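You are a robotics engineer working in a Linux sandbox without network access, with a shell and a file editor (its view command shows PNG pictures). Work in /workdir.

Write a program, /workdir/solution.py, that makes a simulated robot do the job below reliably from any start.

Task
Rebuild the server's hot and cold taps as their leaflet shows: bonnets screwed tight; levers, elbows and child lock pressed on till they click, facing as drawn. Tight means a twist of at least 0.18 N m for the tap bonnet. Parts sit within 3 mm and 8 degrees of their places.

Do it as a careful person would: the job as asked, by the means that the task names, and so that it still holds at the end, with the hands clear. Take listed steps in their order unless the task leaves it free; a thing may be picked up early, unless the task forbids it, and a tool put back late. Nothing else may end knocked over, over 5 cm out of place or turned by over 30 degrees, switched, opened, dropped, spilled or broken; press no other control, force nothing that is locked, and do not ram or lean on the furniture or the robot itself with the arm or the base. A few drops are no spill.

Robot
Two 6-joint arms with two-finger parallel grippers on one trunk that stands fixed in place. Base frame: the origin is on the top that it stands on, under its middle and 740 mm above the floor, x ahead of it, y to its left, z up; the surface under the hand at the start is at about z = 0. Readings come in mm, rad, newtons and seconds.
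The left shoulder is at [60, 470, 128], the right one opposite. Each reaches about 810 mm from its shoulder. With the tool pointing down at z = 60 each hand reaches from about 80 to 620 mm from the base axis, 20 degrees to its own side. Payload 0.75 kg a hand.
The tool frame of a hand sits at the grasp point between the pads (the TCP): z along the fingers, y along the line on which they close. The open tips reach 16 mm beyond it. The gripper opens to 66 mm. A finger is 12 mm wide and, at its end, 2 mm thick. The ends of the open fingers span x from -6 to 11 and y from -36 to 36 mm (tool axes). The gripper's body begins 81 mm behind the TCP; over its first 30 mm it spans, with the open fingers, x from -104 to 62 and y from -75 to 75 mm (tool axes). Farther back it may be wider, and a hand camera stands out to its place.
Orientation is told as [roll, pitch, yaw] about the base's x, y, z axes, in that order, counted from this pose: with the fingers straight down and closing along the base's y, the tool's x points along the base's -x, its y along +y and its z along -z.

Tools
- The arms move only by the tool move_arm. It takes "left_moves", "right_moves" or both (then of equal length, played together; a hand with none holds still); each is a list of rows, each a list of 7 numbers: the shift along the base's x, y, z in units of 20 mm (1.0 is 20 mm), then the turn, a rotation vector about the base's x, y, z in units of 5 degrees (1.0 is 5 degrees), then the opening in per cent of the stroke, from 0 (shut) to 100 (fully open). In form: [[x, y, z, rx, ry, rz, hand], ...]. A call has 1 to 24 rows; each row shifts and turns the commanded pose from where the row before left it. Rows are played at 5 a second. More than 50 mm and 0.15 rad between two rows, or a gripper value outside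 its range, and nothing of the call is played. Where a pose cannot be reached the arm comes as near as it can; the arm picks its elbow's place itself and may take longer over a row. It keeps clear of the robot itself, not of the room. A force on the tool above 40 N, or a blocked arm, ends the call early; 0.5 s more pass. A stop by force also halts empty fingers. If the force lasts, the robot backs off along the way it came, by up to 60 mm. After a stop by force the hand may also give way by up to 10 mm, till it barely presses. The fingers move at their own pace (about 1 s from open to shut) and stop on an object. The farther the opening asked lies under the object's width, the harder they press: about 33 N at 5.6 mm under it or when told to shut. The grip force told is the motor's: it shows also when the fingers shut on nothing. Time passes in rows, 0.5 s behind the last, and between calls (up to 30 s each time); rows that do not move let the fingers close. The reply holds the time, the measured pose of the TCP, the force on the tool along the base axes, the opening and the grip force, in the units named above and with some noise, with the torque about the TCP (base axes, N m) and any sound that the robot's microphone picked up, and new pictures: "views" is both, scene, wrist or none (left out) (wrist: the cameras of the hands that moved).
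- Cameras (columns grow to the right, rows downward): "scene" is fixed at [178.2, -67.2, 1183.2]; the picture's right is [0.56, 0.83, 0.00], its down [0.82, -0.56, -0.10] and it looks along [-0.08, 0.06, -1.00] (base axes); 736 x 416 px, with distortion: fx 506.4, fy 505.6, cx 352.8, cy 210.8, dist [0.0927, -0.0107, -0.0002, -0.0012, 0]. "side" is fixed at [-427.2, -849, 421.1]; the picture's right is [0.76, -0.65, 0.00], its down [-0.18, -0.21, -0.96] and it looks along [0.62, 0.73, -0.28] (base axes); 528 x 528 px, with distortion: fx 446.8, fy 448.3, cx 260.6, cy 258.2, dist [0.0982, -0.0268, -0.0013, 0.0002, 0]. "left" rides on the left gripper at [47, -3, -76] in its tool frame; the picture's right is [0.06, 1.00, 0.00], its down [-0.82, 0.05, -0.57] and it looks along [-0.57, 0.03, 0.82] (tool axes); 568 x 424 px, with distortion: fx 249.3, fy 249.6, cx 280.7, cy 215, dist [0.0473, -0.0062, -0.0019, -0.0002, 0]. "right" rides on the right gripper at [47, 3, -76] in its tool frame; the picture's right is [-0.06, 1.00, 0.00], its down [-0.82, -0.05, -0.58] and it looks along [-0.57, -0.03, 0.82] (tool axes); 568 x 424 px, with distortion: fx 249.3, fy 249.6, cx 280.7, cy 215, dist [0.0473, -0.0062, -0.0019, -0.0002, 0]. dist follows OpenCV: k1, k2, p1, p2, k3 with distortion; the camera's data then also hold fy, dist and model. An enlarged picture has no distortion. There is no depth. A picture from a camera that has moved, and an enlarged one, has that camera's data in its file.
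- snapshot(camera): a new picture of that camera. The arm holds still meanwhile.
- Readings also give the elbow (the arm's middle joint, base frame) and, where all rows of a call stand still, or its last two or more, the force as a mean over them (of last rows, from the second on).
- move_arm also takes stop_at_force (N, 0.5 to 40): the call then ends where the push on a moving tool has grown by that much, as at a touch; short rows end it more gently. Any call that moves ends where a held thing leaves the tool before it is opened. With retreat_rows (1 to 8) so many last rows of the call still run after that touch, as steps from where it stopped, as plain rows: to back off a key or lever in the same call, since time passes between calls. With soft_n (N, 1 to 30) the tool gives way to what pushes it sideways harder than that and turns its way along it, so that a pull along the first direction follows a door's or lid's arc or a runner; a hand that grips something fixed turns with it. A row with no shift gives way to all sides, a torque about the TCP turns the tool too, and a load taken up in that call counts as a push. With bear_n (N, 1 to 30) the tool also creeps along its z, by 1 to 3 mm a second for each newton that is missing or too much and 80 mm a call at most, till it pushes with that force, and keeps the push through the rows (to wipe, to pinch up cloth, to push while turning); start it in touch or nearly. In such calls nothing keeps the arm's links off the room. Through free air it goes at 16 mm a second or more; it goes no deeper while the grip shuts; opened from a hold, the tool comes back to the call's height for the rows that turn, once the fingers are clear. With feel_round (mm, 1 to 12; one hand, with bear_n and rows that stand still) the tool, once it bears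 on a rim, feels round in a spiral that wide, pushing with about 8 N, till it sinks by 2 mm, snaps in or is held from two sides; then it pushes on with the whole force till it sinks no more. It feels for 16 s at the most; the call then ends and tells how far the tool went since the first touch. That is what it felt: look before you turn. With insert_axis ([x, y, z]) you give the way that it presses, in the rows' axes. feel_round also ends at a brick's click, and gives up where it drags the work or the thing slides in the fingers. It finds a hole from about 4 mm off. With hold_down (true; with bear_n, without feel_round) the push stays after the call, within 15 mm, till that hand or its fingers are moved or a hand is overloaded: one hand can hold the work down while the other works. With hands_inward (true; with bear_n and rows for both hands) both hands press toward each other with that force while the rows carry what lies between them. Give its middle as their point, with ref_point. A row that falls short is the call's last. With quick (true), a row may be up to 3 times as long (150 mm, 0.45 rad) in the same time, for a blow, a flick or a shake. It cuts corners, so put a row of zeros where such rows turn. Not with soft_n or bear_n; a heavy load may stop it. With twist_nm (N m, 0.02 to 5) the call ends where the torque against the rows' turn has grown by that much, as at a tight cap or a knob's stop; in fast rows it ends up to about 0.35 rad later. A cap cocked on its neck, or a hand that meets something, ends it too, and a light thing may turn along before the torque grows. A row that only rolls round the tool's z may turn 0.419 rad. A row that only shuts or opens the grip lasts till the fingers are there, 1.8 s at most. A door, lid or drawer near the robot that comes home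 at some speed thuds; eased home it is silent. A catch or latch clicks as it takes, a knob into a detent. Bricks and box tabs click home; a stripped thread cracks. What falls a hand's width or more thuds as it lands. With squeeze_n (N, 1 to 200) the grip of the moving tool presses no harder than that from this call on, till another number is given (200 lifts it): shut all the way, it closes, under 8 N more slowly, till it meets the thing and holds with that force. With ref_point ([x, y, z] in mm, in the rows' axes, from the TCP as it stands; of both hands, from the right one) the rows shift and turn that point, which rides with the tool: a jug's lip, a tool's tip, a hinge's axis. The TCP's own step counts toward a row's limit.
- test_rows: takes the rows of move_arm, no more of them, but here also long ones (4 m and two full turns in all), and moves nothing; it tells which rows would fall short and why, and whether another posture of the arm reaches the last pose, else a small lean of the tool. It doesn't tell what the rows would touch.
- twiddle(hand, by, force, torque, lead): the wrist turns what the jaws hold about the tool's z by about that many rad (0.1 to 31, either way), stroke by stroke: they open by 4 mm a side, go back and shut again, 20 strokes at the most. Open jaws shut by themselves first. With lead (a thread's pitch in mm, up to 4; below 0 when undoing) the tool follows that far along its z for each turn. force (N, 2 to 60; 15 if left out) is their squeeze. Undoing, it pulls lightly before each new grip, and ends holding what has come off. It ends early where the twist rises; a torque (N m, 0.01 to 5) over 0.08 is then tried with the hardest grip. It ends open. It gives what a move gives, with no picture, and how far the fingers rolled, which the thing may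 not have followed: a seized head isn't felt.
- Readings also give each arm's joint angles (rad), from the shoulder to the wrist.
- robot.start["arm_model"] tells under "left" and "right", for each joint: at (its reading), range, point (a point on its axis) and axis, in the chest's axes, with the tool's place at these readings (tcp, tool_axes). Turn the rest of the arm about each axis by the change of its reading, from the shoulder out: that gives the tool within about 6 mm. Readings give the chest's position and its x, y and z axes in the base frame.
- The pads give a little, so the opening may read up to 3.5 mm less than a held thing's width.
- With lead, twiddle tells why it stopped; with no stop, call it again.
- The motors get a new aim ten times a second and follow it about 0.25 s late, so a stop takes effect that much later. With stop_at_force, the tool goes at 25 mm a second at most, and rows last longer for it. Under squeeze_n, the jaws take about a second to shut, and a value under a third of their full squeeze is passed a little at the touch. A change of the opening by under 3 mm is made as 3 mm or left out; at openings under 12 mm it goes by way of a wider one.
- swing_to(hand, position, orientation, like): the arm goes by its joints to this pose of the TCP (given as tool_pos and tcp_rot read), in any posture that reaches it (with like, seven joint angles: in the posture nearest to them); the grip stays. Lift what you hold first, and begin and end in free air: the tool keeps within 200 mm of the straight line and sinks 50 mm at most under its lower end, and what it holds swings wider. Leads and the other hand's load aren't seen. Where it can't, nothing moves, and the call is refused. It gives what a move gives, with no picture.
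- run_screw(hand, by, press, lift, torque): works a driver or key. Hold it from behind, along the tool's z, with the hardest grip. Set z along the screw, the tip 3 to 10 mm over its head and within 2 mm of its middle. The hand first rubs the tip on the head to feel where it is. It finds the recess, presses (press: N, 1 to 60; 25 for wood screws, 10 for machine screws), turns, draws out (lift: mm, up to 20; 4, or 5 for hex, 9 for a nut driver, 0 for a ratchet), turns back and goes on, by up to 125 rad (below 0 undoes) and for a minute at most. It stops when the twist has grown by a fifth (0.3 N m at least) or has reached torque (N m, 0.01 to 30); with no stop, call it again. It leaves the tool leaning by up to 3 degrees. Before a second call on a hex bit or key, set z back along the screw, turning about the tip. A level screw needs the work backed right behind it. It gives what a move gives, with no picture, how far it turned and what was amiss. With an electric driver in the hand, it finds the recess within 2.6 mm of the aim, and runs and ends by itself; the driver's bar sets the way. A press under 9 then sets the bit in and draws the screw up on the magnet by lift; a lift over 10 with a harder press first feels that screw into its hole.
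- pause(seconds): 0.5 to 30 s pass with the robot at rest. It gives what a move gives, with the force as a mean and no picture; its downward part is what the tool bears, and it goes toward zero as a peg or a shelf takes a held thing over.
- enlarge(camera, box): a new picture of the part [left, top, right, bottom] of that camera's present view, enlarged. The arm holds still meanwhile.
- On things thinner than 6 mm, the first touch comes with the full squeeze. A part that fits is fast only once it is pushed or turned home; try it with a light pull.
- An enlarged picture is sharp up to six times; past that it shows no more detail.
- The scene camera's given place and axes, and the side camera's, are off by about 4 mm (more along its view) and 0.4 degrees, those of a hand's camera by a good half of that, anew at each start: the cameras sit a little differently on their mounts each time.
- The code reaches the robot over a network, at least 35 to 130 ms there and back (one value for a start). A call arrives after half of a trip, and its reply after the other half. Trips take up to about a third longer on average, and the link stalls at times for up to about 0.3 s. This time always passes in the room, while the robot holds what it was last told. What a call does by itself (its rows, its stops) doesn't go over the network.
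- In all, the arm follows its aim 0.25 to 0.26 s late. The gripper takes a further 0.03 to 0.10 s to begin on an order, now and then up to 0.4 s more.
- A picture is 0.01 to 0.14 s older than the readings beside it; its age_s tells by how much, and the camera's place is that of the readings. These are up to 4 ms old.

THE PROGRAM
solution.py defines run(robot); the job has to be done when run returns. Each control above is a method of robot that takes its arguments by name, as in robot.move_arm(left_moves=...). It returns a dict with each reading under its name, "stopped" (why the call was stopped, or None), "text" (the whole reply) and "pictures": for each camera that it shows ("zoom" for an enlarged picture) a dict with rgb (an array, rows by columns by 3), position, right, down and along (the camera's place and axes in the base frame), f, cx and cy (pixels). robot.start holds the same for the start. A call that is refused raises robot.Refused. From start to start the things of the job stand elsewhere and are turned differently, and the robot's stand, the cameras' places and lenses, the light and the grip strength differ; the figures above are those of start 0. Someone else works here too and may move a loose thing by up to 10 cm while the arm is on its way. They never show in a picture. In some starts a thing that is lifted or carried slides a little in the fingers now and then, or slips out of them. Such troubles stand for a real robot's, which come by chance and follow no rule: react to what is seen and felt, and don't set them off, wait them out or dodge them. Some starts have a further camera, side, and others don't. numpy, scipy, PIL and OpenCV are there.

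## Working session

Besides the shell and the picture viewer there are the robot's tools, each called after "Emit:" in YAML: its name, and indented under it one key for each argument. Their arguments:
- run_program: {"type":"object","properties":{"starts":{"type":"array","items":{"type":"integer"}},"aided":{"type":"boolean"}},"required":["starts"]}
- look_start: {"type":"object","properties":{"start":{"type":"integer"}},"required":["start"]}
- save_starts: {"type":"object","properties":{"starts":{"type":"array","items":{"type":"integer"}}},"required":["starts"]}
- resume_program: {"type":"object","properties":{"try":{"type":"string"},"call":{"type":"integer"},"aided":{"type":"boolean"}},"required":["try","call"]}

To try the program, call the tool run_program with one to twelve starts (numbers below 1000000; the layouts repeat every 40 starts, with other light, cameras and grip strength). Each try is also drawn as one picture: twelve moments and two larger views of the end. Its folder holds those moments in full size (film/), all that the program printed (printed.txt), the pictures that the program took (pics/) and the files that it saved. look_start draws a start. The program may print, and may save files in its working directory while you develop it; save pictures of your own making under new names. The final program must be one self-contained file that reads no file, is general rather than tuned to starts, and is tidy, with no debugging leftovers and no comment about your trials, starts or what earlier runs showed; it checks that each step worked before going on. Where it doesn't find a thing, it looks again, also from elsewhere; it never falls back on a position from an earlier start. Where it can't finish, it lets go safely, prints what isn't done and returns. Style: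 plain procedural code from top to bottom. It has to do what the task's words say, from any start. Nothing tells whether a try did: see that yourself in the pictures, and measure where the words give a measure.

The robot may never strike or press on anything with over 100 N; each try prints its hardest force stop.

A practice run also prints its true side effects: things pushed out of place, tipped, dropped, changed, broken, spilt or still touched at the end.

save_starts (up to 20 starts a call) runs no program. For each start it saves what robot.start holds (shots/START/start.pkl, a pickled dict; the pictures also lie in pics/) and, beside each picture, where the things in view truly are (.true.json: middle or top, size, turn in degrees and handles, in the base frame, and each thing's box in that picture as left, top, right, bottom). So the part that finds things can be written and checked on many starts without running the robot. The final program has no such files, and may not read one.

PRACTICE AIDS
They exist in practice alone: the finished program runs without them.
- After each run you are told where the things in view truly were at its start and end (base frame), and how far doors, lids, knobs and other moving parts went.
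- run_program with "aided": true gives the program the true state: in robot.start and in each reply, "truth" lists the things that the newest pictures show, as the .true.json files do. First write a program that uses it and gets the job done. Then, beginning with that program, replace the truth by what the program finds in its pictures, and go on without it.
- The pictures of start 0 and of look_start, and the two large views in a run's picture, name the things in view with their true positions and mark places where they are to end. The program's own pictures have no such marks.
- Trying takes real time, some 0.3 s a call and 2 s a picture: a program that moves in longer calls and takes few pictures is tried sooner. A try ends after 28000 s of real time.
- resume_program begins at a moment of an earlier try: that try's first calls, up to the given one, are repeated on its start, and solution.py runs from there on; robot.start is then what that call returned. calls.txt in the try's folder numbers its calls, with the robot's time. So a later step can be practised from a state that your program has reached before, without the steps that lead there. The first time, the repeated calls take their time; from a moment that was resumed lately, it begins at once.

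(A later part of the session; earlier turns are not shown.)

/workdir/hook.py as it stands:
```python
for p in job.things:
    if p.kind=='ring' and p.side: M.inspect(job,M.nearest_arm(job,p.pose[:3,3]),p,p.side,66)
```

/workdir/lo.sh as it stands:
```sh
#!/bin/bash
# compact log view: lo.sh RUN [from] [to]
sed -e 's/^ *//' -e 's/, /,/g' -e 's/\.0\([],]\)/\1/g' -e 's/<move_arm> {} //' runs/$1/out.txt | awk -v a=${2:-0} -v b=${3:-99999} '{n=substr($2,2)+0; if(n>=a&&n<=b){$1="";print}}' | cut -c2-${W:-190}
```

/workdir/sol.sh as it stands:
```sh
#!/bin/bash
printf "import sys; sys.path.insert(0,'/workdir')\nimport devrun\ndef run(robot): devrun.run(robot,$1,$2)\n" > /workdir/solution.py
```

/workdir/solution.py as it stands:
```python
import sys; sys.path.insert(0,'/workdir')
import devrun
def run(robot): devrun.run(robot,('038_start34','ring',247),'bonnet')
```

```bash
cd /workdir && cat src/j_handling.py; cat devrun.py
```

```text
# ---------------------------------------------------------------------------------- handling

def miss(arm, goal):
    """How far the pinch lies from where it should: across, and up or down."""
    error = apply(arm.pose, PINCH) - apply(goal, PINCH)
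    return norm(error[:2]), abs(error[2])


def settle(job, arm, goal, across=0.7, along=1.2):
    """Corrects the tool's place a few times. Tells whether it ends at least fairly near."""
    for _ in range(5):
        if np.less(miss(arm, goal), (across, along)).all() or not glide(job, arm, goal, 6.0):
            break
    return np.less(miss(arm, goal), (across + 1.5, along + 2)).all()


def withdraw(job, arm, height=35):
    glide(job, arm, lifted(arm.pose, height), 8)
    if not arm.order_known:
        renew_order(job, arm)


def look_at_part(job, arm, part, reach, in_front=()):
    """Fits a loose part anew in a close picture. Tells whether it is still there."""
    shape, middle = SHAPES[part.kind], place_of(part)
    view = hand_view(job, arm, round_about(middle, footprint(part.kind) / 2 + 15 + reach))
    screens = solid(placed(UNIT, job.unit)) + fitted_pieces(job) + list(in_front)
    screens += block_pieces(job) if part.kind != "ring" else []
    found = locate(view, shape, [part.pose], reach, 0.6, part.spread, screens)
    if found.quality < (0.3 if colour_share(view, part.kind, found.pose, screens) > 0.2 else 0.65):
        return False
    part.pose = found.pose
    return True


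def held_shape(arm, plan):
    """Rubber is flattened between the fingers."""
    share = min(arm.width / plan.way.width, 1.0) if KINDS[plan.part.kind].soft else 1.0
    flatten = inv(plan.held) @ np.diag([1, max(share, 0.85), 1, 1]) @ plan.held
    return placed(SHAPES[plan.part.kind], flatten)


def look_in_hand(job, plan, more=()):
    """Fits the held part anew: it may have slid between the pads, or swung about them.
    Returns the picture, which also shows some more points, or None if the part is gone."""
    arm, part = plan.arm, plan.part
    shape, about = held_shape(arm, plan), arm.pose @ frame(PINCH)
    points = apply(arm.pose @ plan.held, inner_points(SHAPES[part.kind]))
    view = hand_view(job, arm, np.vstack([points, round_about(about[:3, 3], 28), *more]))
    scale, widths = scale_at(view, about[:3, 3]), (5, 4, 2.5, 1.5, 1, 1)
    found = fit(view, shape, arm.pose @ plan.held, about, (1, 0.3, 1.5, 1.5, 3, 1.5), None, widths, 0.6)
    if found.quality < 0.72 * plan.quality:
        trials, merit = [], found.quality + 0.08
        for angle in range(-32, 33, 8):
            for depth in (-5, 0, 5):
                pose = about @ frame((0, 0, depth), (0, angle, 0)) @ frame(-PINCH) @ plan.held
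                score, shift = best_shift(view, shape, pose, 4 * scale, max(1, round(scale / 2)), 1.0)
                trials.append((score, swung(view, pose, about[:3, 3], shift)))
        for _, pose in sorted(trials, key=lambda trial: -trial[0])[:3]:
            other = fit(view, shape, pose, about, (2, 0.6, 2.5, 2, 5, 2), None, widths, 0.6)
            moved = six_of(inv(plan.held) @ inv(arm.pose) @ other.pose)
            if other.quality - 0.2 * norm(moved[3:]) > merit:
                found, merit = other, other.quality - 0.2 * norm(moved[3:])
    if found.quality < 0.35 or arm.width < 0.4 * plan.way.width:
        return None
    plan.held, plan.quality = inv(arm.pose) @ found.pose, (plan.quality + found.quality) / 2
    return view


def close_on(job, plan):
    """Shuts the fingers on the part, which centres it between them."""
    arm, part = plan.arm, plan.part
    shut(job, arm, KINDS[part.kind].squeeze)
    plan.held, plan.quality = inv(arm.pose) @ part.pose, 0.75
    plan.held[1, 3] -= apply(plan.held @ plan.way.grip, PINCH)[1]


def pick(job, plan):
    """Takes up a part. Tells whether it is in the hand."""
    arm, part, way = plan.arm, plan.part, plan.way
    take_turn(job, arm)
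    hover = hover_height(part, way.grip)
    top = heights_of(SHAPES[part.kind], part.pose)[1] - apply(part.pose @ way.grip, PINCH)[2]
    plan.start = part.pose @ way.grip
    done = travel(job, arm, joints_for(arm, lifted(plan.start, hover)), way.width + ROOM_FOR_FINGERS)
    for height, reach in ((top + 8, 12), (1.5, 4)):
        if done and not look_at_part(job, arm, part, reach):
            part.near = False
            withdraw(job, arm, 15)
            return False
        plan.start = part.pose @ way.grip
        done = done and glide(job, arm, lifted(plan.start, height), 6)
    if not (done and settle(job, arm, plan.start)):
        job.failed_grips.append((plan.start, 4 if done else 20))
        part.near = False
        withdraw(job, arm, hover)
        return False
    close_on(job, plan)
    forget(job, [part])
    for height, step in ((12, 3), (hover, 8)):
        glide(job, arm, lifted(plan.start, height), step)
    if look_in_hand(job, plan):
        return True
    job.failed_grips.append((plan.start, 4))
    put_back(job, plan)
    return False


def put_back(job, plan):
    """Lets go of whatever is in the hand where the part was taken up, and counts it as lost."""
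    arm, part = plan.arm, plan.part
    if arm.width > 1.5:
        above = lifted(plan.start, hover_height(part, plan.way.grip))
        if norm(miss(arm, above)) < 10 or travel(job, arm, joints_for(arm, above), load=load_of(plan)):
            glide(job, arm, lifted(plan.start, 3), 5, free=False)
    set_grip(job, arm, plan.way.width + ROOM_FOR_FINGERS)
    withdraw(job, arm)
    job.dropped.add(part.kind)
    job.things.append(thing(part.kind, part.pose))


def load_of(plan):
    return covering_balls(placed(SHAPES[plan.part.kind], plan.held), 3)


def carry(job, plan):
    """Brings the held part over its target. Returns the pose that it is to get, or None."""
    arm, target = plan.arm, plan.target
    for _ in range(4):
        held = plan.held
        costs = goal_costs(job, arm, plan.part, inv(held), arm.width, target)
        if costs.min() == np.inf:
            break
        goal = target.poses[costs.argmin()]
        above = target.above[costs.argmin()] @ inv(held) @ KINDS[plan.part.kind].cant
        arrived = travel(job, arm, joints_for(arm, above), load=load_of(plan))
        plan.view = look_in_hand(job, plan, [round_about(goal[:3, 3], 70)])
        if plan.view is None:
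            break
        if arrived and norm(six_of(inv(held) @ plan.held)[3:]) < 0.12:
            return goal
    return None


def unit_shift(job, view, point, screens=()):
    """The small motion by which a picture shows the unit off its place, near some point."""
    found = fit(view, UNIT, job.unit, frame(point), (3, 3, 1.5, 0.4, 0.4, 0.4),
                screens=fitted_pieces(job) + list(screens))
    return found.pose @ inv(job.unit) if found.quality > 0.35 else np.eye(4)


def stir_down(job, arm, start, goal, radius, rows=20):
    """Lowers the tool in small circles, so that the held part's edge doesn't stick on a rim."""
    share = np.arange(1, rows + 1) / rows
    angle, size = np.arange(rows) * 2 * np.pi / 5, radius * np.minimum(1, 2 * (1 - share))
    places = start[:3, 3] + np.outer(share, goal[:3, 3] - start[:3, 3])
    places[:, :2] += size[:, None] * np.c_[np.cos(angle), np.sin(angle)]
    path = joints_for(arm, pose_of(np.tile(goal[:3, :3], (rows, 1, 1)), places))
    return follow(job, arm, path, free=False)


def insert(job, plan, goal):
    """Lowers the held part onto its tap, aiming by what the hand's camera shows."""
    arm, spec, point = plan.arm, KINDS[plan.part.kind], goal[:3, 3]

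    def aim(height):
        screens = placed(SHAPES[plan.part.kind], arm.pose @ plan.held)
        lead = spec.lead * unit(np.cross(arm.pose[:3, 1], [0, 0, -1]))
        seen = unit_shift(job, plan.view, point, screens) @ goal
        return frame(lead + [0, 0, height - spec.let_go]) @ seen @ inv(plan.held) @ spec.cant

    for height in sorted({spec.clear + 4, spec.mouth + 4}, reverse=True):
        glide(job, arm, aim(height), 6)
        plan.view = look_in_hand(job, plan, [round_about(point, 40)])
        if plan.view is None:
            withdraw(job, arm)
            return False
    start = aim(spec.mouth + 1.5)
    glide(job, arm, start, 3)
    settle(job, arm, start, 0.5, 1.5)
    end = lifted(start, spec.let_go - spec.mouth - 1.5)
    if spec.stir:
        stir_down(job, arm, start, end, spec.stir)
    else:
        glide(job, arm, end, 1)
        settle(job, arm, end, 0.45, 0.9)
    plan.part.pose = arm.pose @ plan.held
    set_grip(job, arm, max(arm.width, plan.way.width) + spec.opens)
    withdraw(job, arm)
    return True


def put_down(job, plan, goal):
    arm, part, pose = plan.arm, plan.part, goal @ inv(plan.held)
    glide(job, arm, lifted(pose, 6), 6)
    settle(job, arm, lifted(pose, 6), 2, 1.5)
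    glide(job, arm, lifted(pose, -0.5), 1.5, free=False)
    set_grip(job, arm, plan.way.width + ROOM_FOR_FINGERS + 4)
    withdraw(job, arm, 45)
    job.dropped.add(part.kind)
    job.things.append(thing(part.kind, goal))


def way_out(job, plan, spring):
    """The level shift that takes a hooked spring to where there is the most room round it."""
    arm, angles = plan.arm, np.radians(range(0, 360, 10))
    shifts = np.vstack([far * np.c_[np.cos(angles), np.sin(angles), 0 * angles] for far in (25, 40, 55)])
    ends, load = place_of(spring) + shifts, covering_balls(placed(SHAPES["stem"], plan.held), 1.5)
    rooms = [clearance(job, arm, joints_for(arm, straight(arm.pose, frame(shift) @ arm.pose, 5)),
                       arm.width, [spring], load).min() for shift in shifts]
    free = np.min([distance_to(piece, ends + [0, 0, height])
                   for piece, _ in obstacles(job, [spring]) for height in (40, 70)], 0)
    plate = placed(UNIT, job.unit)[1]
    beyond = (np.abs(apply(inv(plate.at), ends)) - plate.half)[:, :2].max(1)
    merits = (np.minimum(free, 40) + 10 * np.minimum(rooms, 0) - norm(shifts, axis=1) / 10
              - np.select([beyond < -10, beyond < 14], [0, 40], 20))
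    return shifts[merits.argmax()]


def hook_out(job, plan, goal):
    """Puts the held stem's end into a spring and draws that into the open."""
    arm, spring = plan.arm, plan.target.hooked
    in_spring = inv(frame(spring.pose[:3, 3])) @ goal

    def aim(back):
        return frame(spring.pose[:3, 3]) @ in_spring @ frame((0, 0, back)) @ inv(plan.held)

    found = True
    for back, reach in ((35, 8), (16, 3)):
        glide(job, arm, aim(back), 6)
        found = found and look_in_hand(job, plan) and look_at_part(
            job, arm, spring, reach, placed(SHAPES["stem"], arm.pose @ plan.held))
    if found and settle(job, arm, aim(13), 0.5, 1.5) and glide(job, arm, aim(0), 2):
        shift = way_out(job, plan, spring)
        spring.pose = frame(shift + 2 * unit(shift)) @ spring.pose
        glide(job, arm, aim(0), 2.5)
        spring.pose = frame(-2 * unit(shift)) @ spring.pose
        glide(job, arm, aim(0), 1)
    for back, step in ((16, 2), (75, 8)):
        glide(job, arm, aim(back), step)
    spring.near = False


def move_part(job, plan):
    """Carries out a plan. Tells whether the part was let go at its target."""
    if not pick(job, plan):
        return False
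    goal = carry(job, plan)
    if goal is not None and plan.target.hooked:
        hook_out(job, plan, goal)
        plan.target = tap_target(job, "stem", wanted(job, "stem")[0])
        goal = carry(job, plan)
    if goal is not None and plan.target.side is None:
        put_down(job, plan, goal)
    elif goal is None or not insert(job, plan, goal):
        put_back(job, plan)
        return False
    return True
"""dev only: runs main.run with event logging"""
import sys; sys.path.insert(0,'/workdir')
import harness as H, numpy as np, pickle, os, traceback, time, shutil, importlib.util
from harness import P
NAMES={'cup':'valve cup','stem':'valve stem','spring':'valve spring','ring':'sealing ring','bonnet':'tap bonnet','elbow':'inlet elbow','red lever':'red tap lever','blue lever':'blue tap lever','lock':'child lock button'}
LOOKS=25
def r1(v): return np.round(np.asarray(v,float),1).tolist()
def r0(v): return np.round(np.asarray(v,float)).astype(int).tolist()
def instrument(M,d='.',save=True):
    os.makedirs(d+'/fits',exist_ok=True); S=H.STATE; last={}
    def wrap(name,after=None,before=None):
        f=getattr(M,name,None)
        if f is None: return
        def g(*a,**k):
            b=before(*a,**k) if before else None
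            r=f(*a,**k)
            if after:
                try: after(r,b,*a,**k)
                except Exception as e: P('logerr',name,repr(e))
            return r
        setattr(M,name,g)
    def pic(view,shape,pose,screens=()):
        S['k']+=1
        if save: H.cv2.imwrite(d+'/fits/%03d.jpg'%S['k'],H.draw(M,view,shape,pose,screens,step=2),[H.cv2.IMWRITE_JPEG_QUALITY,85])
        return 'pic%d'%S['k']
    def TT(kind,near):
        t=H.truth(NAMES[kind],near)[:1]
        return 'TRUE %s z%s yaw%d tilt%d'%(r0(t[0]['centre'][:2]),r0(t[0]['foot_top_z']),t[0]['yaw'],t[0]['tilt']) if t else ''
    def desc(p): return '%s%s q%.2f%s%s'%(p.kind,r0(M.place_of(p)),p.quality,'' if p.pose[2,2]>.95 else ' up%.1f'%p.pose[2,2],'n' if p.near else '')
    wrap('hand_view',lambda r,b,*a,**k:last.update(view=r))
    wrap('locate',lambda r,b,*a,**k:last.update(loc=r))
    wrap('fit',lambda r,b,*a,**k:last.update(fit=r,q=max(last.get('q',0),r.quality)))
    wrap('colour_share',lambda r,b,*a,**k:last.update(col=r))
    wrap('calibrate',lambda r,b,job:P('CALIB',r,r1(job.unit[:3,3]),[r1(np.degrees(a.offsets)) for a in job.arms]))
    wrap('search',lambda r,b,job,names,*a:P('SEARCHED',names if len(names)==1 else 'all','missing',M.missing(job,names),[desc(p) for p in job.things if p.side is None and (p.quality<.7 if len(names)>1 else p.kind in names)]))
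    wrap('look_closer',lambda r,b,job,part,arm=None:P(' closer',desc(part),'->',[desc(p) for p in M.loose(job,part.kind)],pic(last['view'],M.SHAPES[part.kind],min(M.loose(job,part.kind)+[part],key=lambda p:M.norm(M.place_of(p)-M.place_of(part))+20*(p is part)).pose)))
    wrap('move_part',lambda r,b,job,plan:r or P('MOVE FAILED'),lambda job,plan:P('==',desc(plan.part),'side',plan.target.side,plan.arm.hand,'cost %.1f %.1f'%(plan.cost,plan.way.cost),'sort',r0(plan.way.sort),'q',r1(M.joints_for(plan.arm,plan.part.pose@plan.way.grip))))
    wrap('look_at_part',lambda r,b,job,arm,part,*a:P('  look',r,'q%.2f col%.2f'%(last['loc'].quality,last.get('col',0)),'d',r1(M.place_of(part)-b),pic(last['view'],M.SHAPES[part.kind],last['loc'].pose)),lambda job,arm,part,*a:M.place_of(part))
    wrap('close_on',lambda r,b,job,plan:P('  grip w%.1f f%.1f'%(plan.arm.width,job.reply[plan.arm.hand+'_gripper_force']),'miss',r1(M.miss(plan.arm,plan.start))))
    def lih(r,b,job,plan,*a):
        arm=plan.arm; A=M.frame(M.PINCH); dd=M.six_of(M.inv(A)@plan.held@M.inv(b)@A); pose=arm.pose@plan.held
        P('  held' if r else '  NOT HELD','q%.2f w%.1f'%(last['q'],arm.width),'d',r1(dd[:3]),r0(np.degrees(dd[3:])),pic(last['view'],M.held_shape(arm,plan),pose),'' if r else TT(plan.part.kind,pose[:3,3]))
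    wrap('look_in_hand',lih,lambda job,plan,*a:(last.update(q=0),plan.held)[1])
    wrap('unit_shift',lambda r,b,job,view,point,*a:last.update(us='us q%.2f %s'%(last['fit'].quality,r1(M.apply(r,point)-point))))
    wrap('stir_down',lambda r,b,job,arm,start,goal,*a:P('  lowered',r,last.get('us'),'from',b[0],'to',r1(M.apply(arm.pose,M.PINCH)-M.apply(goal,M.PINCH)),'dF',r0(np.array(job.reply[arm.hand+'_ft_force'])-b[1]),'w%.1f'%arm.width,'lean',int(M.angle_between(goal[:3,2],[0,0,-1]))),lambda job,arm,start,*a:(r1(M.apply(arm.pose,M.PINCH)-M.apply(start,M.PINCH)),np.array(job.reply[arm.hand+'_ft_force'])))
    def ins(r,b,job,arm,part,side,*a):
        o=M.inv(M.seat_of(job,part.kind,side))@part.pose
        P('  INSPECT',part.kind,side,r,'q%.2f col%.2f'%(part.quality,last.get('col',0)),r1(o[:3,3]),'tilt%d turn%d'%(M.angle_between(o[:3,2],[0,0,1]),M.heading(o[:3,0])),last.get('us'),pic(last['view'],M.SHAPES[part.kind],part.pose,M.placed(M.UNIT,job.unit)),TT(part.kind,part.pose[:3,3]))
    wrap('inspect',ins)
    wrap('come_down_on',lambda r,b,job,arm,part,h,roll,*a:P('  down on',part.kind,arm.hand,'h%.1f roll%d'%(h,roll),r is not None,last.get('us')))
    def tw(r,b,job,arm,point,first,lastr,*a):
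        if abs(first-lastr)>6 or r>.012: P('   twist %d..%d lag %.3f w%.1f'%(first,lastr,r,arm.width),job.reply[arm.hand+'_torque'],r1(M.apply(arm.pose,M.PINCH)-point))
    wrap('twist',tw)
    wrap('set_grip',lambda r,b,job,arm,o,**k:abs(o-35.4)<.5 and k and P('  light grip w%.1f f%.1f'%(arm.width,job.reply[arm.hand+'_gripper_force'])))
    wrap('settle',lambda r,b,job,arm,goal,*a:a==(0.45,0.9) and P('  ring at',r1(M.apply(arm.pose,M.PINCH)-M.apply(goal,M.PINCH)),'lean',int(M.angle_between(goal[:3,2],[0,0,-1])),'w%.1f'%arm.width,last.get('us')))
    def pl(r,b,job,arm,*a,**k):
        if last.get('pressing'): P('    play',r,'tipz %.1f'%M.apply(arm.pose,M.TIP)[2],job.reply[arm.hand+'_ft_force']) if len(a[0])==11 else None
    wrap('play',pl)
    wrap('press',lambda r,b,job,part:(last.update(pressing=0),P('  PRESSED',part.kind,r)),lambda *a:last.update(pressing=1))
    wrap('screw_down',lambda r,b,job,part:P('  SCREWED',r))
    wrap('put_back',None,lambda job,plan:P('PUT BACK',plan.part.kind))
    wrap('put_down',lambda r,b,job,plan,goal:P('  put down',r0(goal[:3,3]),TT(plan.part.kind,goal[:3,3])))
    def guard(job,arm,point,distance,*a):
        last['far']=last.get('far',0)+(distance==150)
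        if last['far']>LOOKS: raise RuntimeError('dev: search too long')
    wrap('go_look',None,guard)
    wrap('hook_out',lambda r,b,job,plan,goal:P('HOOKED',r0(M.place_of(plan.target.hooked)),TT('spring',M.place_of(plan.target.hooked))),lambda job,plan,goal:P('  hook at',r1(M.place_of(plan.target.hooked)),'tilt%d'%M.angle_between(goal[:3,2],[0,0,1]),TT('spring',M.place_of(plan.target.hooked))))
    wrap('settle',lambda r,b,job,arm,goal,*a:r or P('  settle failed',r1(M.miss(arm,goal))))
    def ck(job,name):
        rb=job.robot; job.robot=None; pickle.dump((job,S['n']),open(d+'/ck_%s.pkl'%name.replace(' ',''),'wb')); job.robot=rb; P('STEP',name,'cpu %d'%time.process_time())
    wrap('install',lambda r,b,job,name:r or P('INSTALL FAILED',name),ck)
def load_main(path):
    spec=importlib.util.spec_from_file_location('M',path); M=importlib.util.module_from_spec(spec); spec.loader.exec_module(M); return M
def finish(M,job,name,stop=None):
    todo=list(M.KINDS); todo=todo[todo.index(name):todo.index(stop) if stop else None]
    while todo and M.install(job,todo[0]): todo.pop(0)
    for arm in job.arms: M.park(job,arm)
    print('left',todo)
def run(robot,resume=None,stop=None):
    shutil.copy('/workdir/main.py','main_used.py'); M=load_main('main_used.py')
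    robot=H.Proxy(robot); instrument(M)
    try:
        if resume and len(resume)==3:
            job,n=pickle.load(open('/workdir/runs/%s/at_%d.pkl'%(resume[0],resume[2]),'rb')); job.robot=robot; H.STATE['n']=n
            if os.path.exists('/workdir/hook.py'): exec(open('/workdir/hook.py').read(),dict(M=M,job=job,P=P,np=np))
            finish(M,job,resume[1],stop)
        elif resume:
            job,n=pickle.load(open('/workdir/runs/%s/ck_%s.pkl'%(resume[0],resume[1].replace(' ','')),'rb')); job.robot=robot; [setattr(t,'spread',getattr(t,'spread',M.RESTING)) for t in job.things]; job.failed_grips=[]; H.STATE['n']=n; finish(M,job,resume[1],stop)
        else:
            if stop:
                inst=M.install
                def upto(job,name):
                    if name==stop:
                        rb=job.robot; job.robot=None; pickle.dump((job,H.STATE['n']),open('ck_%s.pkl'%name.replace(' ',''),'wb')); job.robot=rb; P('STEP',name,'cpu 0'); return False
                    return inst(job,name)
                M.install=upto
            M.run(robot)
    except Exception:
        e=traceback.format_exc(); P('DEV ABORT' if 'dev: ' in e[-60:] else e); print(e[-40:] if 'dev: ' in e[-60:] else e[-400:])
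    P('END cpu %d'%time.process_time())
```

```bash
cd /workdir && ./lo.sh 039_start34; ./sol.sh "('038_start12','ring',252)" "'bonnet'"
```

```text
#249 INSPECT ring -1 True q0.81 col0.99 [0.3,0.5,10.4] tilt26 turn-3 us q0.77 [-0.1,0.5,0.5] pic1 TRUE [293,-107] z[69,91] yaw-67 tilt27
#249 STEP ring cpu 2
#253 down on ring right h12.7 roll-32 True us q0.82 [0,0.1,0.3]
#256 light grip w36.7 f7.5
#261 INSPECT ring -1 True q0.71 col0.96 [0.4,-0.4,-0.8] tilt0 turn0 us q0.84 [-0.2,0.3,0.8] pic2 TRUE [292,-109] z[66,71] yaw-67 tilt0
#261 == ring[390,185,19] q0.90n side 1 left cost 4.3 1.8 sort [0,0,0] q [-0.7,0.4,1.6,0,1.1,0.4]
#265 look True q0.76 col0.97 d [-0.4,-0.2,-1.3] pic3
#267 look True q0.78 col0.99 d [-0.9,-0.4,-0.4] pic4
#270 grip w4.7 f9.1 miss [0.4,1.3]
#273 held q0.81 w4.7 d [-0.6,0.1,0.2] [0,-1,0] pic5
#275 held q0.67 w4.7 d [-0.1,-0.1,0.5] [0,-1,0] pic6
#277 held q0.66 w4.7 d [0.1,0.1,-0.3] [0,0,0] pic7
#279 held q0.73 w4.7 d [0,0,0.1] [0,0,0] pic8
#290 ring at [-0.1,0.2,0.7] lean 5 w4.7 us q0.70 [-1,0.2,-0.8]
#294 INSPECT ring 1 True q0.71 col0.89 [0.4,-0.2,-1.5] tilt0 turn0 us q0.72 [-0.6,-0.2,0.4] pic9 TRUE [292,-12] z[66,71] yaw-49 tilt0
#296 END cpu 6
```

Emit:
resume_program:
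  try: "038_start12"
  call: 252
  aided: true

```text
start 12: the program ran to its end; ended at 496 s after 49 calls; force stops 0; side effects: none; picture: runs/040_start12/film.png
truly, at the start (base frame, mm): valve cup middle [370.0, 149.0, 10.0], turned -44.0 degrees; valve stem middle [475.0, 237.0, 26.0], turned -108.0 degrees; valve spring middle [270.0, 9.0, 12.0], turned 53.0 degrees; sealing ring middle [251.0, 315.0, 21.0], turned -69.0 degrees; valve cup middle [346.0, -154.0, 10.0], turned -13.0 degrees; valve stem middle [2.0, -215.0, 26.0], turned 23.0 degrees; valve spring middle [201.0, -371.0, 8.0], turned -116.0 degrees; sealing ring middle [261.0, -275.0, 21.0], turned -76.0 degrees; tap bonnet middle [69.0, 79.0, 12.0], turned 121.0 degrees; red tap lever middle [146.0, -69.0, 13.0], turned 152.0 degrees; inlet elbow middle [134.0, 63.0, 8.0], turned 100.0 degrees; tap bonnet middle [71.0, -70.0, 12.0], turned 107.0 degrees; blue tap lever middle [94.0, 319.0, 10.0], turned -156.0 degrees; inlet elbow middle [156.0, -228.0, 8.0], turned 51.0 degrees; child lock button middle [255.0, -362.0, 7.0], turned 48.0 degrees; tap leaflet middle [497.0, -117.0, 133.0], turned -96.0 degrees
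truly, at the end (base frame, mm): valve cup middle [242.0, 38.0, 60.0], turned -59.0 degrees; valve stem middle [242.0, 38.0, 82.0], turned -137.0 degrees; valve spring middle [241.0, 39.0, 81.0], turned 156.0 degrees; sealing ring middle [242.0, 38.0, 69.0], turned -83.0 degrees; valve cup middle [241.0, -58.0, 60.0], turned 0.0 degrees; valve stem middle [241.0, -58.0, 82.0], turned -17.0 degrees; valve spring middle [240.0, -58.0, 81.0], turned -89.0 degrees; sealing ring middle [243.0, -58.0, 69.0], turned -61.0 degrees; tap bonnet middle [69.0, 79.0, 12.0], turned 121.0 degrees; red tap lever middle [146.0, -69.0, 13.0], turned 152.0 degrees; inlet elbow middle [134.0, 63.0, 8.0], turned 100.0 degrees; tap bonnet middle [71.0, -70.0, 12.0], turned 107.0 degrees; blue tap lever middle [94.0, 319.0, 10.0], turned -156.0 degrees; inlet elbow middle [156.0, -228.0, 8.0], turned 51.0 degrees; child lock button middle [255.0, -362.0, 7.0], turned 48.0 degrees; tap parts block middle [268.0, 270.0, 10.0], turned -69.0 degrees
left []
```

```bash
cd /workdir && ./lo.sh 040_start12; ./sol.sh "('038_start35','ring',245)" "'bonnet'"
```

```text
#254 INSPECT ring -1 True q0.68 col0.99 [-0.2,0.2,9.8] tilt28 turn0 us q0.75 [-0.6,0.5,0.1] pic1 TRUE [240,-58] z[64,94] yaw-66 tilt29
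#254 STEP ring cpu 2
#259 down on ring right h12.0 roll-75 True us q0.75 [-1.1,0.9,-0.8]
#264 light grip w36.5 f4.8
#269 INSPECT ring -1 True q0.81 col0.99 [1.1,0.3,-0.9] tilt0 turn0 us q0.77 [-0.8,0.5,0.2] pic2 TRUE [243,-58] z[66,71] yaw-61 tilt0
#272 closer ring[252,312,20] q0.78 -> ['ring[253,313,21] q0.90n'] pic3
#272 == ring[253,313,21] q0.90n side 1 left cost 3.4 0.9 sort [0,0,0] q [-0.6,-0.1,2.4,0,0.8,0.2]
#274 look True q0.82 col0.98 d [0,0.2,0.2] pic4
#276 look True q0.81 col0.98 d [-0.2,0,-0] pic5
#283 grip w4.3 f11.1 miss [1.4,0.7]
#286 held q0.83 w4.6 d [-0.6,0.2,0.8] [0,0,0] pic6
#288 held q0.74 w4.6 d [-0,-0,0.2] [0,-1,0] pic7
#290 held q0.71 w4.6 d [0,0,-0.1] [0,0,0] pic8
#292 held q0.77 w4.6 d [-0.1,-0,0.1] [0,0,0] pic9
#296 ring at [-0.2,0.3,0.3] lean 5 w4.6 us q0.80 [0.1,0.3,-0.4]
#300 INSPECT ring 1 True q0.75 col1.00 [0.5,0.1,-1.5] tilt0 turn0 us q0.81 [-0.4,0.3,0] pic10 TRUE [242,38] z[66,71] yaw-83 tilt0
#301 END cpu 6
```

Emit:
resume_program:
  try: "038_start35"
  call: 245
  aided: true

```text
start 35: the program ran to its end; ended at 461 s after 51 calls; force stops 0; side effects: none; picture: runs/041_start35/film.png
truly, at the start (base frame, mm): valve cup middle [444.0, 57.0, 10.0], turned -58.0 degrees; valve stem middle [464.0, 2.0, 26.0], turned -176.0 degrees; valve spring middle [315.0, 9.0, 12.0], turned 77.0 degrees; sealing ring middle [376.0, 206.0, 21.0], turned -101.0 degrees; valve cup middle [349.0, -427.0, 10.0], turned -164.0 degrees; valve stem middle [152.0, -250.0, 26.0], turned 168.0 degrees; valve spring middle [314.0, -238.0, 8.0], turned -174.0 degrees; sealing ring middle [257.0, -374.0, 21.0], turned -78.0 degrees; tap bonnet middle [225.0, 202.0, 12.0], turned 155.0 degrees; red tap lever middle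 [428.0, -218.0, 13.0], turned -109.0 degrees; inlet elbow middle [192.0, 28.0, 8.0], turned -27.0 degrees; tap bonnet middle [17.0, -315.0, 12.0], turned -122.0 degrees; blue tap lever middle [180.0, 328.0, 10.0], turned 14.0 degrees; inlet elbow middle [179.0, -90.0, 8.0], turned 150.0 degrees; child lock button middle [85.0, -315.0, 7.0], turned 156.0 degrees; tap parts block middle [366.0, 159.0, 10.0], turned -101.0 degrees
truly, at the end (base frame, mm): valve cup middle [292.0, -12.0, 60.0], turned -90.0 degrees; valve stem middle [292.0, -12.0, 82.0], turned 163.0 degrees; valve spring middle [291.0, -13.0, 81.0], turned 96.0 degrees; sealing ring middle [292.0, -12.0, 69.0], turned -131.0 degrees; valve cup middle [292.0, -108.0, 60.0], turned -118.0 degrees; valve stem middle [291.0, -108.0, 82.0], turned 167.0 degrees; valve spring middle [292.0, -108.0, 81.0], turned -170.0 degrees; sealing ring middle [291.0, -108.0, 69.0], turned -31.0 degrees; tap bonnet middle [225.0, 202.0, 12.0], turned 155.0 degrees; red tap lever middle [428.0, -218.0, 13.0], turned -109.0 degrees; inlet elbow middle [192.0, 28.0, 8.0], turned -27.0 degrees; tap bonnet middle [17.0, -315.0, 12.0], turned -122.0 degrees; blue tap lever middle [180.0, 328.0, 10.0], turned 14.0 degrees; inlet elbow middle [179.0, -90.0, 8.0], turned 150.0 degrees; child lock button middle [85.0, -315.0, 7.0], turned 156.0 degrees; tap parts block middle [247.0, -327.0, 10.0], turned -78.0 degrees
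left []
```

```bash
cd /workdir && ./lo.sh 041_start35 | tail -8; rm hook.py; cat src/b_models.py src/d_arms.py
```

```text
#277 grip w4.6 f12.0 miss [1.7,0.8]
#280 held q0.87 w4.6 d [-0.5,0,0.3] [1,0,0] pic6
#282 held q0.71 w4.6 d [0.1,-0,0.1] [0,0,0] pic7
#284 held q0.77 w4.6 d [-0,-0,-0] [0,0,0] pic8
#286 held q0.75 w4.6 d [0.1,0,-0.3] [0,0,0] pic9
#291 ring at [-0.2,-0.1,-0.4] lean 5 w4.6 us q0.82 [-0.2,0.4,-0.1]
#295 INSPECT ring -1 True q0.82 col1.00 [-0.8,-0,-1.4] tilt0 turn0 us q0.87 [-0.2,-0.1,1] pic10 TRUE [291,-108] z[66,71] yaw-31 tilt0
#296 END cpu 6

# -------------------------------------------------------------------------------- the things
# The tap unit's frame lies on the top between the taps, with x toward the manifold and y toward
# the hot tap. A part's frame lies in the middle of its underside, turned as when it is fitted.

HOT, COLD = 1, -1
TAP_Y, POST_X, RIM_Z, MANIFOLD_Z = 48.0, 62.0, 82.0, 63.9
PEDESTAL = np.array([48.0, 0, 18])
COIL_PITCH = 2.9


def tap_unit():
    shape = [box((19.9, 84.85, 29.95), frame((59.9, 0, 33.95)), 5.5),
             box((64.3, 114.3, 2), frame((28.3, 0, 2)), 0.5)]
    for side in (HOT, COLD):
        y = side * TAP_Y
        label = [(45.7, 3.8), (58, 3.8), (58, 34.2), (45.7, 34.2), (45.7, 3.8)]
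        shape += [
            turned([(21.5, 5.84), (34.5, 7.6)], [(21.5, 5.84)], (), frame((0, y, 0))),
            turned([(34.5, 7.6), (44, 15.17), (62.1, 15.17)], [(44, 15.17)],
                   [(49.9, -1), (50, 10.27)], frame((0, y, 0))),
            turned([(62.15, 19.12), (65.05, 19.12)], [(62.15, 19.12), (65.05, 19.12)],
                   [(0, 10.27)], frame((0, y, 0))),
            turned([(65.05, 13.82), (81.2, 13.82), (RIM_Z, 13)], [(80.6, 10.27)],
                   [(80.6, 10.27), (RIM_Z, 11.5)], frame((0, y, 0))),
            turned([(MANIFOLD_Z, 5.08), (74.3, 5.08)], [(MANIFOLD_Z, 5.08)], (),
                   frame((POST_X, y, 0))),
            turned([(13, 7.6), (40, 7.6)], [(40, 7.6)], (), frame((0, y, 50.75), (0, 90, 0))),
            drawn([(a, side * b, MANIFOLD_Z) for a, b in label])]
        shape += [turned([(4, 4.44), (5, 4.44)], [(5, 4.44)], (), frame((x, side * 104.25, 0)))
                  for x in (-26.35, 82.7)]
    return shape


def lever_shape(with_peg):
    shape = [turned([(0, 11), (18.8, 11)], [(0, 11), (18.8, 11)]),
             box((12, 8.95, 5.25), frame((-21, 0, 5.2)), 1.4),
             box((11.8, 12.9, 5.35), frame((-40.05, 0, 5.15)), 3.6)]
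    return shape + [turned([(18.8, 3), (24.8, 3), (25.8, 2)], [(25.8, 2)])] * with_peg


def elbow_shape():
    outlet = frame((0, 0, 20.5), (0, 90, 0))
    return [turned([(0.35, 8.95), (25, 8.95), (28, 5.9)], [(0.35, 8.95), (14, 8.95), (28, 5.9)],
                   [(14, 6), (14.1, -1)]),
            turned([(7, 6.2), (28.5, 6.2)], [(28.5, 6.2)], (), outlet),
            turned([(19.85, 8.9), (22, 8.9)], [(19.85, 8.9), (22, 8.9)], (), outlet)]


UNIT = tap_unit()
UNIT_MIDDLE = frame((30, 0, 50))

SHAPES = {
    "cup": [turned([(0, 8.4), (1.55, 9.93), (19.5, 9.93), (20, 9.5)],
                   [(1.55, 9.93), (6.15, 9.93), (19.5, 9.93), (20, 4.8), (18.45, 3.26)],
                   [(5.9, -1), (6, 3.26), (18.45, 3.26), (20, 4.8)])],
    "stem": [turned([(0, 3), (14.1, 3)], [(0, 3)]),
             turned([(14.1, 7), (16.7, 7)], [(14.1, 7), (16.7, 7)]),
             turned([(16.7, 3), (50.8, 3), (52, 1.8)], [(52, 1.8)])],
    "spring": [turned([(0.7, 6.5), (15, 6.5)], [(0.7, 6.5), (15, 6.5), (15, 5.05)], [(0, 5.05)])],
    "ring": [turned([(0.5, 18.4), (4.6, 18.4)], [(0.5, 18.4), (4.6, 18.4), (4.5, 14.05), (0.5, 14.05)],
                    [(0, 14.05)])],
    "bonnet": [turned([(0.4, 18.7), (19.5, 18.7), (19.6, 18.5), (22.4, 18.5)],
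                      [(0.4, 18.7), (22.3, 18.5), (22.4, 4.05), (0.4, 14.8)],
                      [(19, 14.5), (19.1, 4.05)])],
    "elbow": elbow_shape(),
    "red lever": lever_shape(True),
    "blue lever": lever_shape(False),
    "block": [box((75, 28, 4), frame((0, 0, 4))),
              turned([(8, 16), (18, 16)], [(8, 16), (18, 16)], (), frame((48, 0, 0))),
              turned([(8, 3.5), (16, 3.5)], [(16, 3.5)]),
              turned([(8, 8.5), (18, 8.5)], [(8, 8.5), (18, 8.5), (18, 3.5)], (), frame((-48, 0, 0)))],
    "leaflet": [box((1, 210, 152), frame((76, 0, 132), (0, 30, 0)))],
    "lock": [turned([(0.1, 9), (11.6, 9), (13.6, 7)], [(0.1, 9), (11.6, 9), (13.6, 7), (0, 4.3)],
                    [(8.5, 3.3), (8.6, -1)])],
}

# The edge of a finger near its tip as the hand's camera sees it; y counts from the pad.
FINGER_EDGE = np.array([(13.35, 13.05, -9.35), (8.42, 1.65, 15.97), (8.72, 0, 15.06),
                        (-1.09, -0.1, 14.85), (-10.05, 2.43, -9.35)])
# Cuts through a finger: z, least and greatest x, inner and outer y.
FINGER_CUTS = np.array([(15.5, -1.1, 8.6, 0, 2), (-9.35, -10.05, 13.35, 2.4, 13.05),
                        (-35, -22.5, 22, 4.8, 23), (-50, -30, 30, 6, 28), (-78, -22, 22, 8, 28)])


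def finger_points(points, width):
    return [(points + [0, width / 2, 0]) * [1, side, 1] for side in (1, -1)]


def hand_balls(width):
    """Balls (x, y, z, radius, margin) in the tool frame that cover the hand."""
    balls = []
    for z in (14.6, 12, 8.5, 4, -2, -9, -18, -30, -45, -64):
        low, high, inner, outer = (np.interp(-z, -FINGER_CUTS[:, 0], c) for c in FINGER_CUTS.T[1:])
        r = (outer - inner) / 2
        for x in np.linspace(low + r, high - r, 3):
            balls += [(x, side * (width / 2 + inner + r), z, r, (15 - z) / 25) for side in (1, -1)]
    balls += [(x, y, -90, 14, 4) for x in (-12, 12) for y in np.linspace(-64, 64, 8)]
    balls += [(x, y, z, 16, 5) for x, z in ((-92, -110), (-71, -123)) for y in (-8, 8)]
    balls += [(51, 0, -82, 12, 4), (33, 0, -84, 8, 4), (-45, 0, -122, 16, 5), (-8, 0, -115, 28, 5),
              (0, 0, -150, 32, 6), (0, 0, -195, 42, 8)]
    return np.array(balls)


PINCH, TIP = np.array([3.7, 0, 14.0]), np.array([3.7, 0, 16.0])
UPRIGHT, LYING, INVERTED = (0, 0, 0), (0, 90, 0), (180, 0, 0)
ANY_HUE = (-180, 540)


def hold(point, width, turns=range(0, 360, 15), axis=(0, 0, 1), cost=0.0, aside=0.0):
    """Frames in a part, with y along the line on which the fingers close, and its width there."""
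    frames = [frame(point, np.multiply(axis, turn)) @ frame((0, aside, 0)) for turn in turns]
    return Record(frames=frames, width=width, cost=cost)


def kind(sides, colour, rests, holds, seat, mouth, let_go, squeeze, **more):
    """colour: one or more ranges of its lightness, chroma and hue.
    rests: the ways it can rest on a top, as turns about its x, y and z; the usual ones lead.
    seat, mouth, let_go: its underside's height when home, at the first touch and when released.
    clear: the height from which it has to come straight down.
    stir, lead: the circling and the offset toward the camera with which it is put in.
    lean: the most that the tool may lean while it is put in.
    cant: how the tool is tipped for that, so that a finger inside it keeps off the stem.
    opens: how much the fingers open to let it go.
    top: the height on it where it is pressed home, and the fingers' opening for that.
    """
    usual = dict(usual=1, x=0.0, round=True, soft=False, clear=mouth, stir=0.6, lead=0.0, lean=30,
                 cant=np.eye(4), opens=8, top=None)
    return Record(sides=sides, colour=np.reshape(colour, (-1, 3, 2)), rests=rests, holds=holds, seat=seat,
                  mouth=mouth, let_go=let_go, squeeze=squeeze, **{**usual, **more})


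def lever_kind(side, colour, tilt):
    return kind([side], colour, [UPRIGHT, (180, -tilt, 0), (90, 0, -2.5), (-90, 0, 2.5)],
                [hold((0, 0, 9), 22, (0, 180, -15, 15, 165, 195)),
                 hold((-18, 0, 5.2), 10.5, (90, -90), (1, 0, 0), 0.5)],
                95, 108.2, 99, 15, round=False, top=(18.8, 13))


# In the leaflet's order.
KINDS = {
    "cup": kind([HOT, COLD], [(15, 101), (12, 150), (160, 215)], [UPRIGHT, LYING, INVERTED],
                [hold((0, 0, 15), 19.8)], 50, RIM_Z, 73, 5, soft=True, stir=1.2, lead=0.7),
    "stem": kind([HOT, COLD], [(0, 72), (0, 19), ANY_HUE], [UPRIGHT, (0, 96.7, 0)],
                 [hold((0, 0, 32), 6), hold((0, 0, 45), 6, cost=0.5)], 56, 70, 60, 10, clear=RIM_Z,
                 lean=60),
    "spring": kind([HOT, COLD], [(0, 101), (0, 24), ANY_HUE], [UPRIGHT, LYING],
                   [hold((0, 0, 9.5), 12.6)], 72.7, 108, 90, 8, usual=2, lean=60),
    "ring": kind([HOT, COLD], [(0, 55), (0, 15), ANY_HUE], [UPRIGHT],
                 [hold((0, 0, 2.8), 5.3, aside=15.75)], 66, 84, 82.3, 10, clear=108, opens=3, stir=0,
                 cant=swing(PINCH - [0, 15.75, 0], (6, 0, 0))),
    "bonnet": kind([HOT, COLD], [(55, 101), (0, 21), ANY_HUE], [UPRIGHT, LYING, INVERTED],
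                   [hold((0, 0, 12), 37)], 71, 88, 78, 12, clear=108),
    "elbow": kind([HOT, COLD], [(15, 90), (46, 150), (39, 68)],
                  [(90, 0, -5.3), (-90, 0, 5.3), UPRIGHT],
                  [hold((0, 0, 15), 18, (0, 180)), hold((9.9, 0, 20.35), 37.8, (90, 270), cost=2),
                   hold((0, 0, 14), 28, (90, -90), (1, 0, 0), 2)],
                  64, 76, 67, 6, usual=2, x=POST_X, round=False, soft=True, top=(28, 0)),
    "red lever": lever_kind(HOT, [(15, 95), (22, 150), (5, 43)], 18),
    "blue lever": lever_kind(COLD, [(10, 101), (11, 150), (240, 305)], 12.5),
    "lock": kind([HOT], [(45, 101), (14, 150), (88, 120), (30, 101), (48, 150), (70, 120)],
                 [UPRIGHT, LYING, INVERTED], [hold((0, 0, 6.5), 18)], 114, 121, 117, 12,
                 top=(13.6, 0)),
}

# -------------------------------------------------------------------------------------- arms
# Joint angles q are the true ones, counted alike for both arms; a reading is q - offsets.

HANDS = ("left", "right")
FINGERS_DOWN = np.diag([-1.0, 1.0, -1.0])
LOWEST = np.array([-2.4, -1.6, 0.3, -2.3, 0.3, -2.9])
HIGHEST = np.array([2.4, 1.17, 2.85, 2.3, 2.12, 2.9])
FRICTION = np.array([2.2, 3.5, 7.0, 1.5, 2.5, 2.0]) / 1000
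STROKE = 66.0


def read_pose(reply, hand):
    axes = Rotation.from_euler("xyz", reply[hand + "_tcp_rot"]).as_matrix() @ FINGERS_DOWN
    return pose_of(axes, reply[hand + "_tool_pos"])


def arm_links(arm, q):
    """The tool's pose, the elbow and the wrist for one or many sets of joint angles."""
    yaw, rise = q[..., 0], q[..., 1] + arm.bend
    elbow = arm.shoulder + arm.upper * np.stack(
        [np.cos(yaw) * np.sin(rise), np.sin(yaw) * np.sin(rise), np.cos(rise)], -1)
    forearm = Rotation.from_euler("ZY", np.stack([yaw, q[..., 1] + q[..., 2] - np.pi / 2], -1))
    wrist = elbow + arm.fore * forearm.apply([1, 0, 0])
    axes = (forearm * Rotation.from_euler("XYX", q[..., 3:])).as_matrix()
    axes = axes[..., [2, 1, 0]] * [-1, 1, 1]
    return pose_of(axes, wrist + arm.tool * axes[..., 2]), elbow, wrist


def tool_pose(arm, q):
    return arm_links(arm, q)[0]


def joints_for(arm, pose):
    """Joint angles for one or many poses; too far a pose gets the arm stretched straight."""
    wrist = pose[..., :3, 3] - arm.tool * pose[..., :3, 2] - arm.shoulder
    far = norm(wrist, axis=-1)
    upper, fore = arm.upper, arm.fore
    at_shoulder = np.arccos(np.clip((far ** 2 + upper ** 2 - fore ** 2) / (2 * far * upper), -1, 1))
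    at_elbow = np.arccos(np.clip((upper ** 2 + fore ** 2 - far ** 2) / (2 * upper * fore), -1, 1))
    yaw = np.arctan2(wrist[..., 1], wrist[..., 0])
    shoulder = np.arccos(wrist[..., 2] / far) - at_shoulder - arm.bend
    elbow = np.pi - at_elbow + arm.bend
    forearm = Rotation.from_euler("ZY", np.stack([yaw, shoulder + elbow - np.pi / 2], -1))
    hand = Rotation.from_matrix((pose[..., :3, :3] * [-1, 1, 1])[..., [2, 1, 0]])
    return np.concatenate([np.stack([yaw, shoulder, elbow], -1),
                           (forearm.inv() * hand).as_euler("XYX")], -1)


def in_range(arm, q):
    q = q - arm.offsets
    return ((q > LOWEST) & (q < HIGHEST)).all(-1)


def make_arm(start, hand):
    model = start["arm_model"][hand]
    shoulder, elbow, wrist = np.array(model["point"])[[1, 3, 5]]
    upper = elbow - shoulder
    out = np.cross(model["axis"][1], [0, 0, 1])
    picture = start["pictures"][hand]
    read = read_pose(start, hand)
    arm = Record(hand=hand, side=np.sign(shoulder[1]),
                 shoulder=shoulder + np.round(start["chest position"]), upper=norm(upper),
                 bend=np.arctan2(upper @ out, upper[2]) - model["at"][1],
                 fore=norm(wrist - elbow), tool=norm(model["tcp"] - wrist),
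                 offsets=np.zeros(6), given_mount=inv(read) @ camera_pose(picture),
                 lens=make_view(picture), order=read, order_known=False, opening=STROKE,
                 lag=np.zeros(6))
    arm.mount = arm.given_mount
    return arm


def take_readings(job, reply):
    job.reply = reply
    for arm in job.arms:
        arm.q = joints_for(arm, read_pose(reply, arm.hand)) + arm.offsets
        arm.pose = tool_pose(arm, arm.q)
        arm.width = reply[arm.hand + "_width"]
    return reply


def drag(arm, q):
    """How far the joints' orders lie beyond them: a part for weight, and a part for friction."""
    pose, _, wrist = arm_links(arm, q)
    wrist, tool = (norm(p[..., :2] - arm.shoulder[:2], axis=-1) for p in (wrist, pose[..., :3, 3]))
    weight, friction = np.zeros(np.shape(q)), np.zeros(np.shape(q)) + FRICTION
    weight[..., 1] = 0.001 - 2.45e-5 * (wrist + tool)
    weight[..., 2] = -0.0045 - 6e-5 * (tool - wrist)
    friction[..., 1] += 1.6e-5 * (wrist + tool)
    return weight + arm.lag, friction


def orders_for(arm, path):
    """Joint orders that lead along a path although each joint sticks within a band of friction."""
    orders, rest, sense = [], arm.q, np.zeros(6)
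    for q, weight, friction in zip(path, *drag(arm, np.array(path))):
        moves = np.abs(q - rest) > 7e-4
        sense = np.where(moves, np.sign(q - rest), sense)
        rest = np.where(moves, q, rest)
        orders.append(q - arm.offsets + weight + sense * friction)
    return np.array(orders), sense


def play(job, arm, poses, **options):
    """Orders a run of poses, one a row. Tells whether it was played to its end."""
    rows, last = [], arm.order
    for pose in poses:
        shift = pose[:3, 3] - last[:3, 3]
        turn = Rotation.from_matrix(pose[:3, :3] @ last[:3, :3].T).as_rotvec()
        count = int(max(norm(shift) / 48, norm(turn) / 0.145)) + 1
        row = np.r_[shift / 20 / count, np.degrees(turn) / 5 / count, arm.opening / STROKE * 100]
        rows += [[float(x) for x in row]] * count
        last = pose
    for first in range(0, len(rows), 24):
        reply = job.robot.move_arm(**{arm.hand + "_moves": rows[first:first + 24]}, **options)
        take_readings(job, reply)
        job.clicks += "snap" in reply["text"]
        if reply["stopped"] or "out of reach" in reply["text"]:
            arm.order, arm.order_known = resting_order(arm), False
            if "commanded pose is now the measured one" in reply["text"]:
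                arm.order = read_pose(reply, arm.hand)
            return False
    arm.order = last
    return True


def resting_order(arm):
    return tool_pose(arm, arm.q - arm.offsets + drag(arm, arm.q)[0])


def renew_order(job, arm):
    """After a stop the ordered pose is known only roughly. In free air, this sets it anew."""
    order = resting_order(arm)
    angles = Rotation.from_matrix(order[:3, :3] @ FINGERS_DOWN).as_euler("xyz")
    try:
        take_readings(job, job.robot.swing_to(
            hand=arm.hand, position=order[:3, 3].tolist(), orientation=angles.tolist(),
            like=job.reply[arm.hand + "_joint angles"]))
        arm.order, arm.order_known = order, True
    except job.robot.Refused:
        pass


def follow(job, arm, path, free=True, **options):
    """Moves through a list of joint angles, one a row."""
    orders, sense = orders_for(arm, path)
    done = play(job, arm, tool_pose(arm, orders), **options)
    if done and free:
        arm.lag = np.clip(arm.lag + 0.35 * np.abs(sense) * (path[-1] - arm.q), -0.03, 0.03)
    return done


def straight(start, goal, step, degrees=7.0):
    """Poses along the straight line, without its start."""
    shift = goal[:3, 3] - start[:3, 3]
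    turn = Rotation.from_matrix(goal[:3, :3] @ start[:3, :3].T).as_rotvec()
    count = int(max(norm(shift) / step, np.degrees(norm(turn)) / degrees)) + 1
    share = np.arange(1, count + 1)[:, None] / count
    return pose_of(Rotation.from_rotvec(turn * share).as_matrix() @ start[:3, :3],
                   start[:3, 3] + shift * share)


def glide(job, arm, goal, step=15.0, **options):
    """Moves the tool straight to a pose."""
    return follow(job, arm, joints_for(arm, straight(arm.pose, goal, step)), **options)


def set_grip(job, arm, opening, **options):
    arm.opening = float(np.clip(opening, 0, STROKE))
    return play(job, arm, [resting_order(arm)], **options)


def shut(job, arm, squeeze):
    """Shuts the fingers and waits till they hold."""
    set_grip(job, arm, 0, squeeze_n=squeeze)
    for _ in range(3):
        if job.reply[arm.hand + "_gripper_force"] < 0.6 * min(squeeze, 25):
            take_readings(job, job.robot.pause(seconds=0.6))


def hand_view(job, arm, points=None):
    """A picture from the hand's camera, enlarged as far as still shows some points."""
    lens = arm.lens
    lens.pose = arm.pose @ arm.mount
    u = np.array([(0, 0), lens.size]) if points is None else pixels(lens, points)
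    view = make_view(shrunk(take_picture(job, arm.hand, lens, u, 4.0), 560), lens.pose)
    for cuts in (FINGER_CUTS[:2], FINGER_CUTS[1:3], FINGER_CUTS[2:4]):
        corners = np.array([(c[i], c[j], c[0]) for c in cuts for i in (1, 2) for j in (3, 4)])
        for finger in finger_points(corners, arm.width):
            mask_out(view, apply(arm.pose, finger), 2 + view.f / (150 if cuts[0, 0] > 0 else 50))
    return view


def take_picture(job, camera, lens, u, most):
    """The part of a camera's view that holds the pixels u."""
    size = np.array(lens.size, float)
    low, high = np.clip(u.min(0), 0, size), np.clip(u.max(0), 0, size)
    share = max(((high - low) / size).max(), 1 / most)
    if share > 0.9:
        return job.robot.snapshot(camera=camera)["pictures"][camera]
    corner = np.clip((low + high - share * size) / 2, 0, size - share * size)
    window = [int(round(x)) for x in np.r_[corner, corner + share * size]]
    return job.robot.enlarge(camera=camera, box=window)["pictures"]["zoom"]
```

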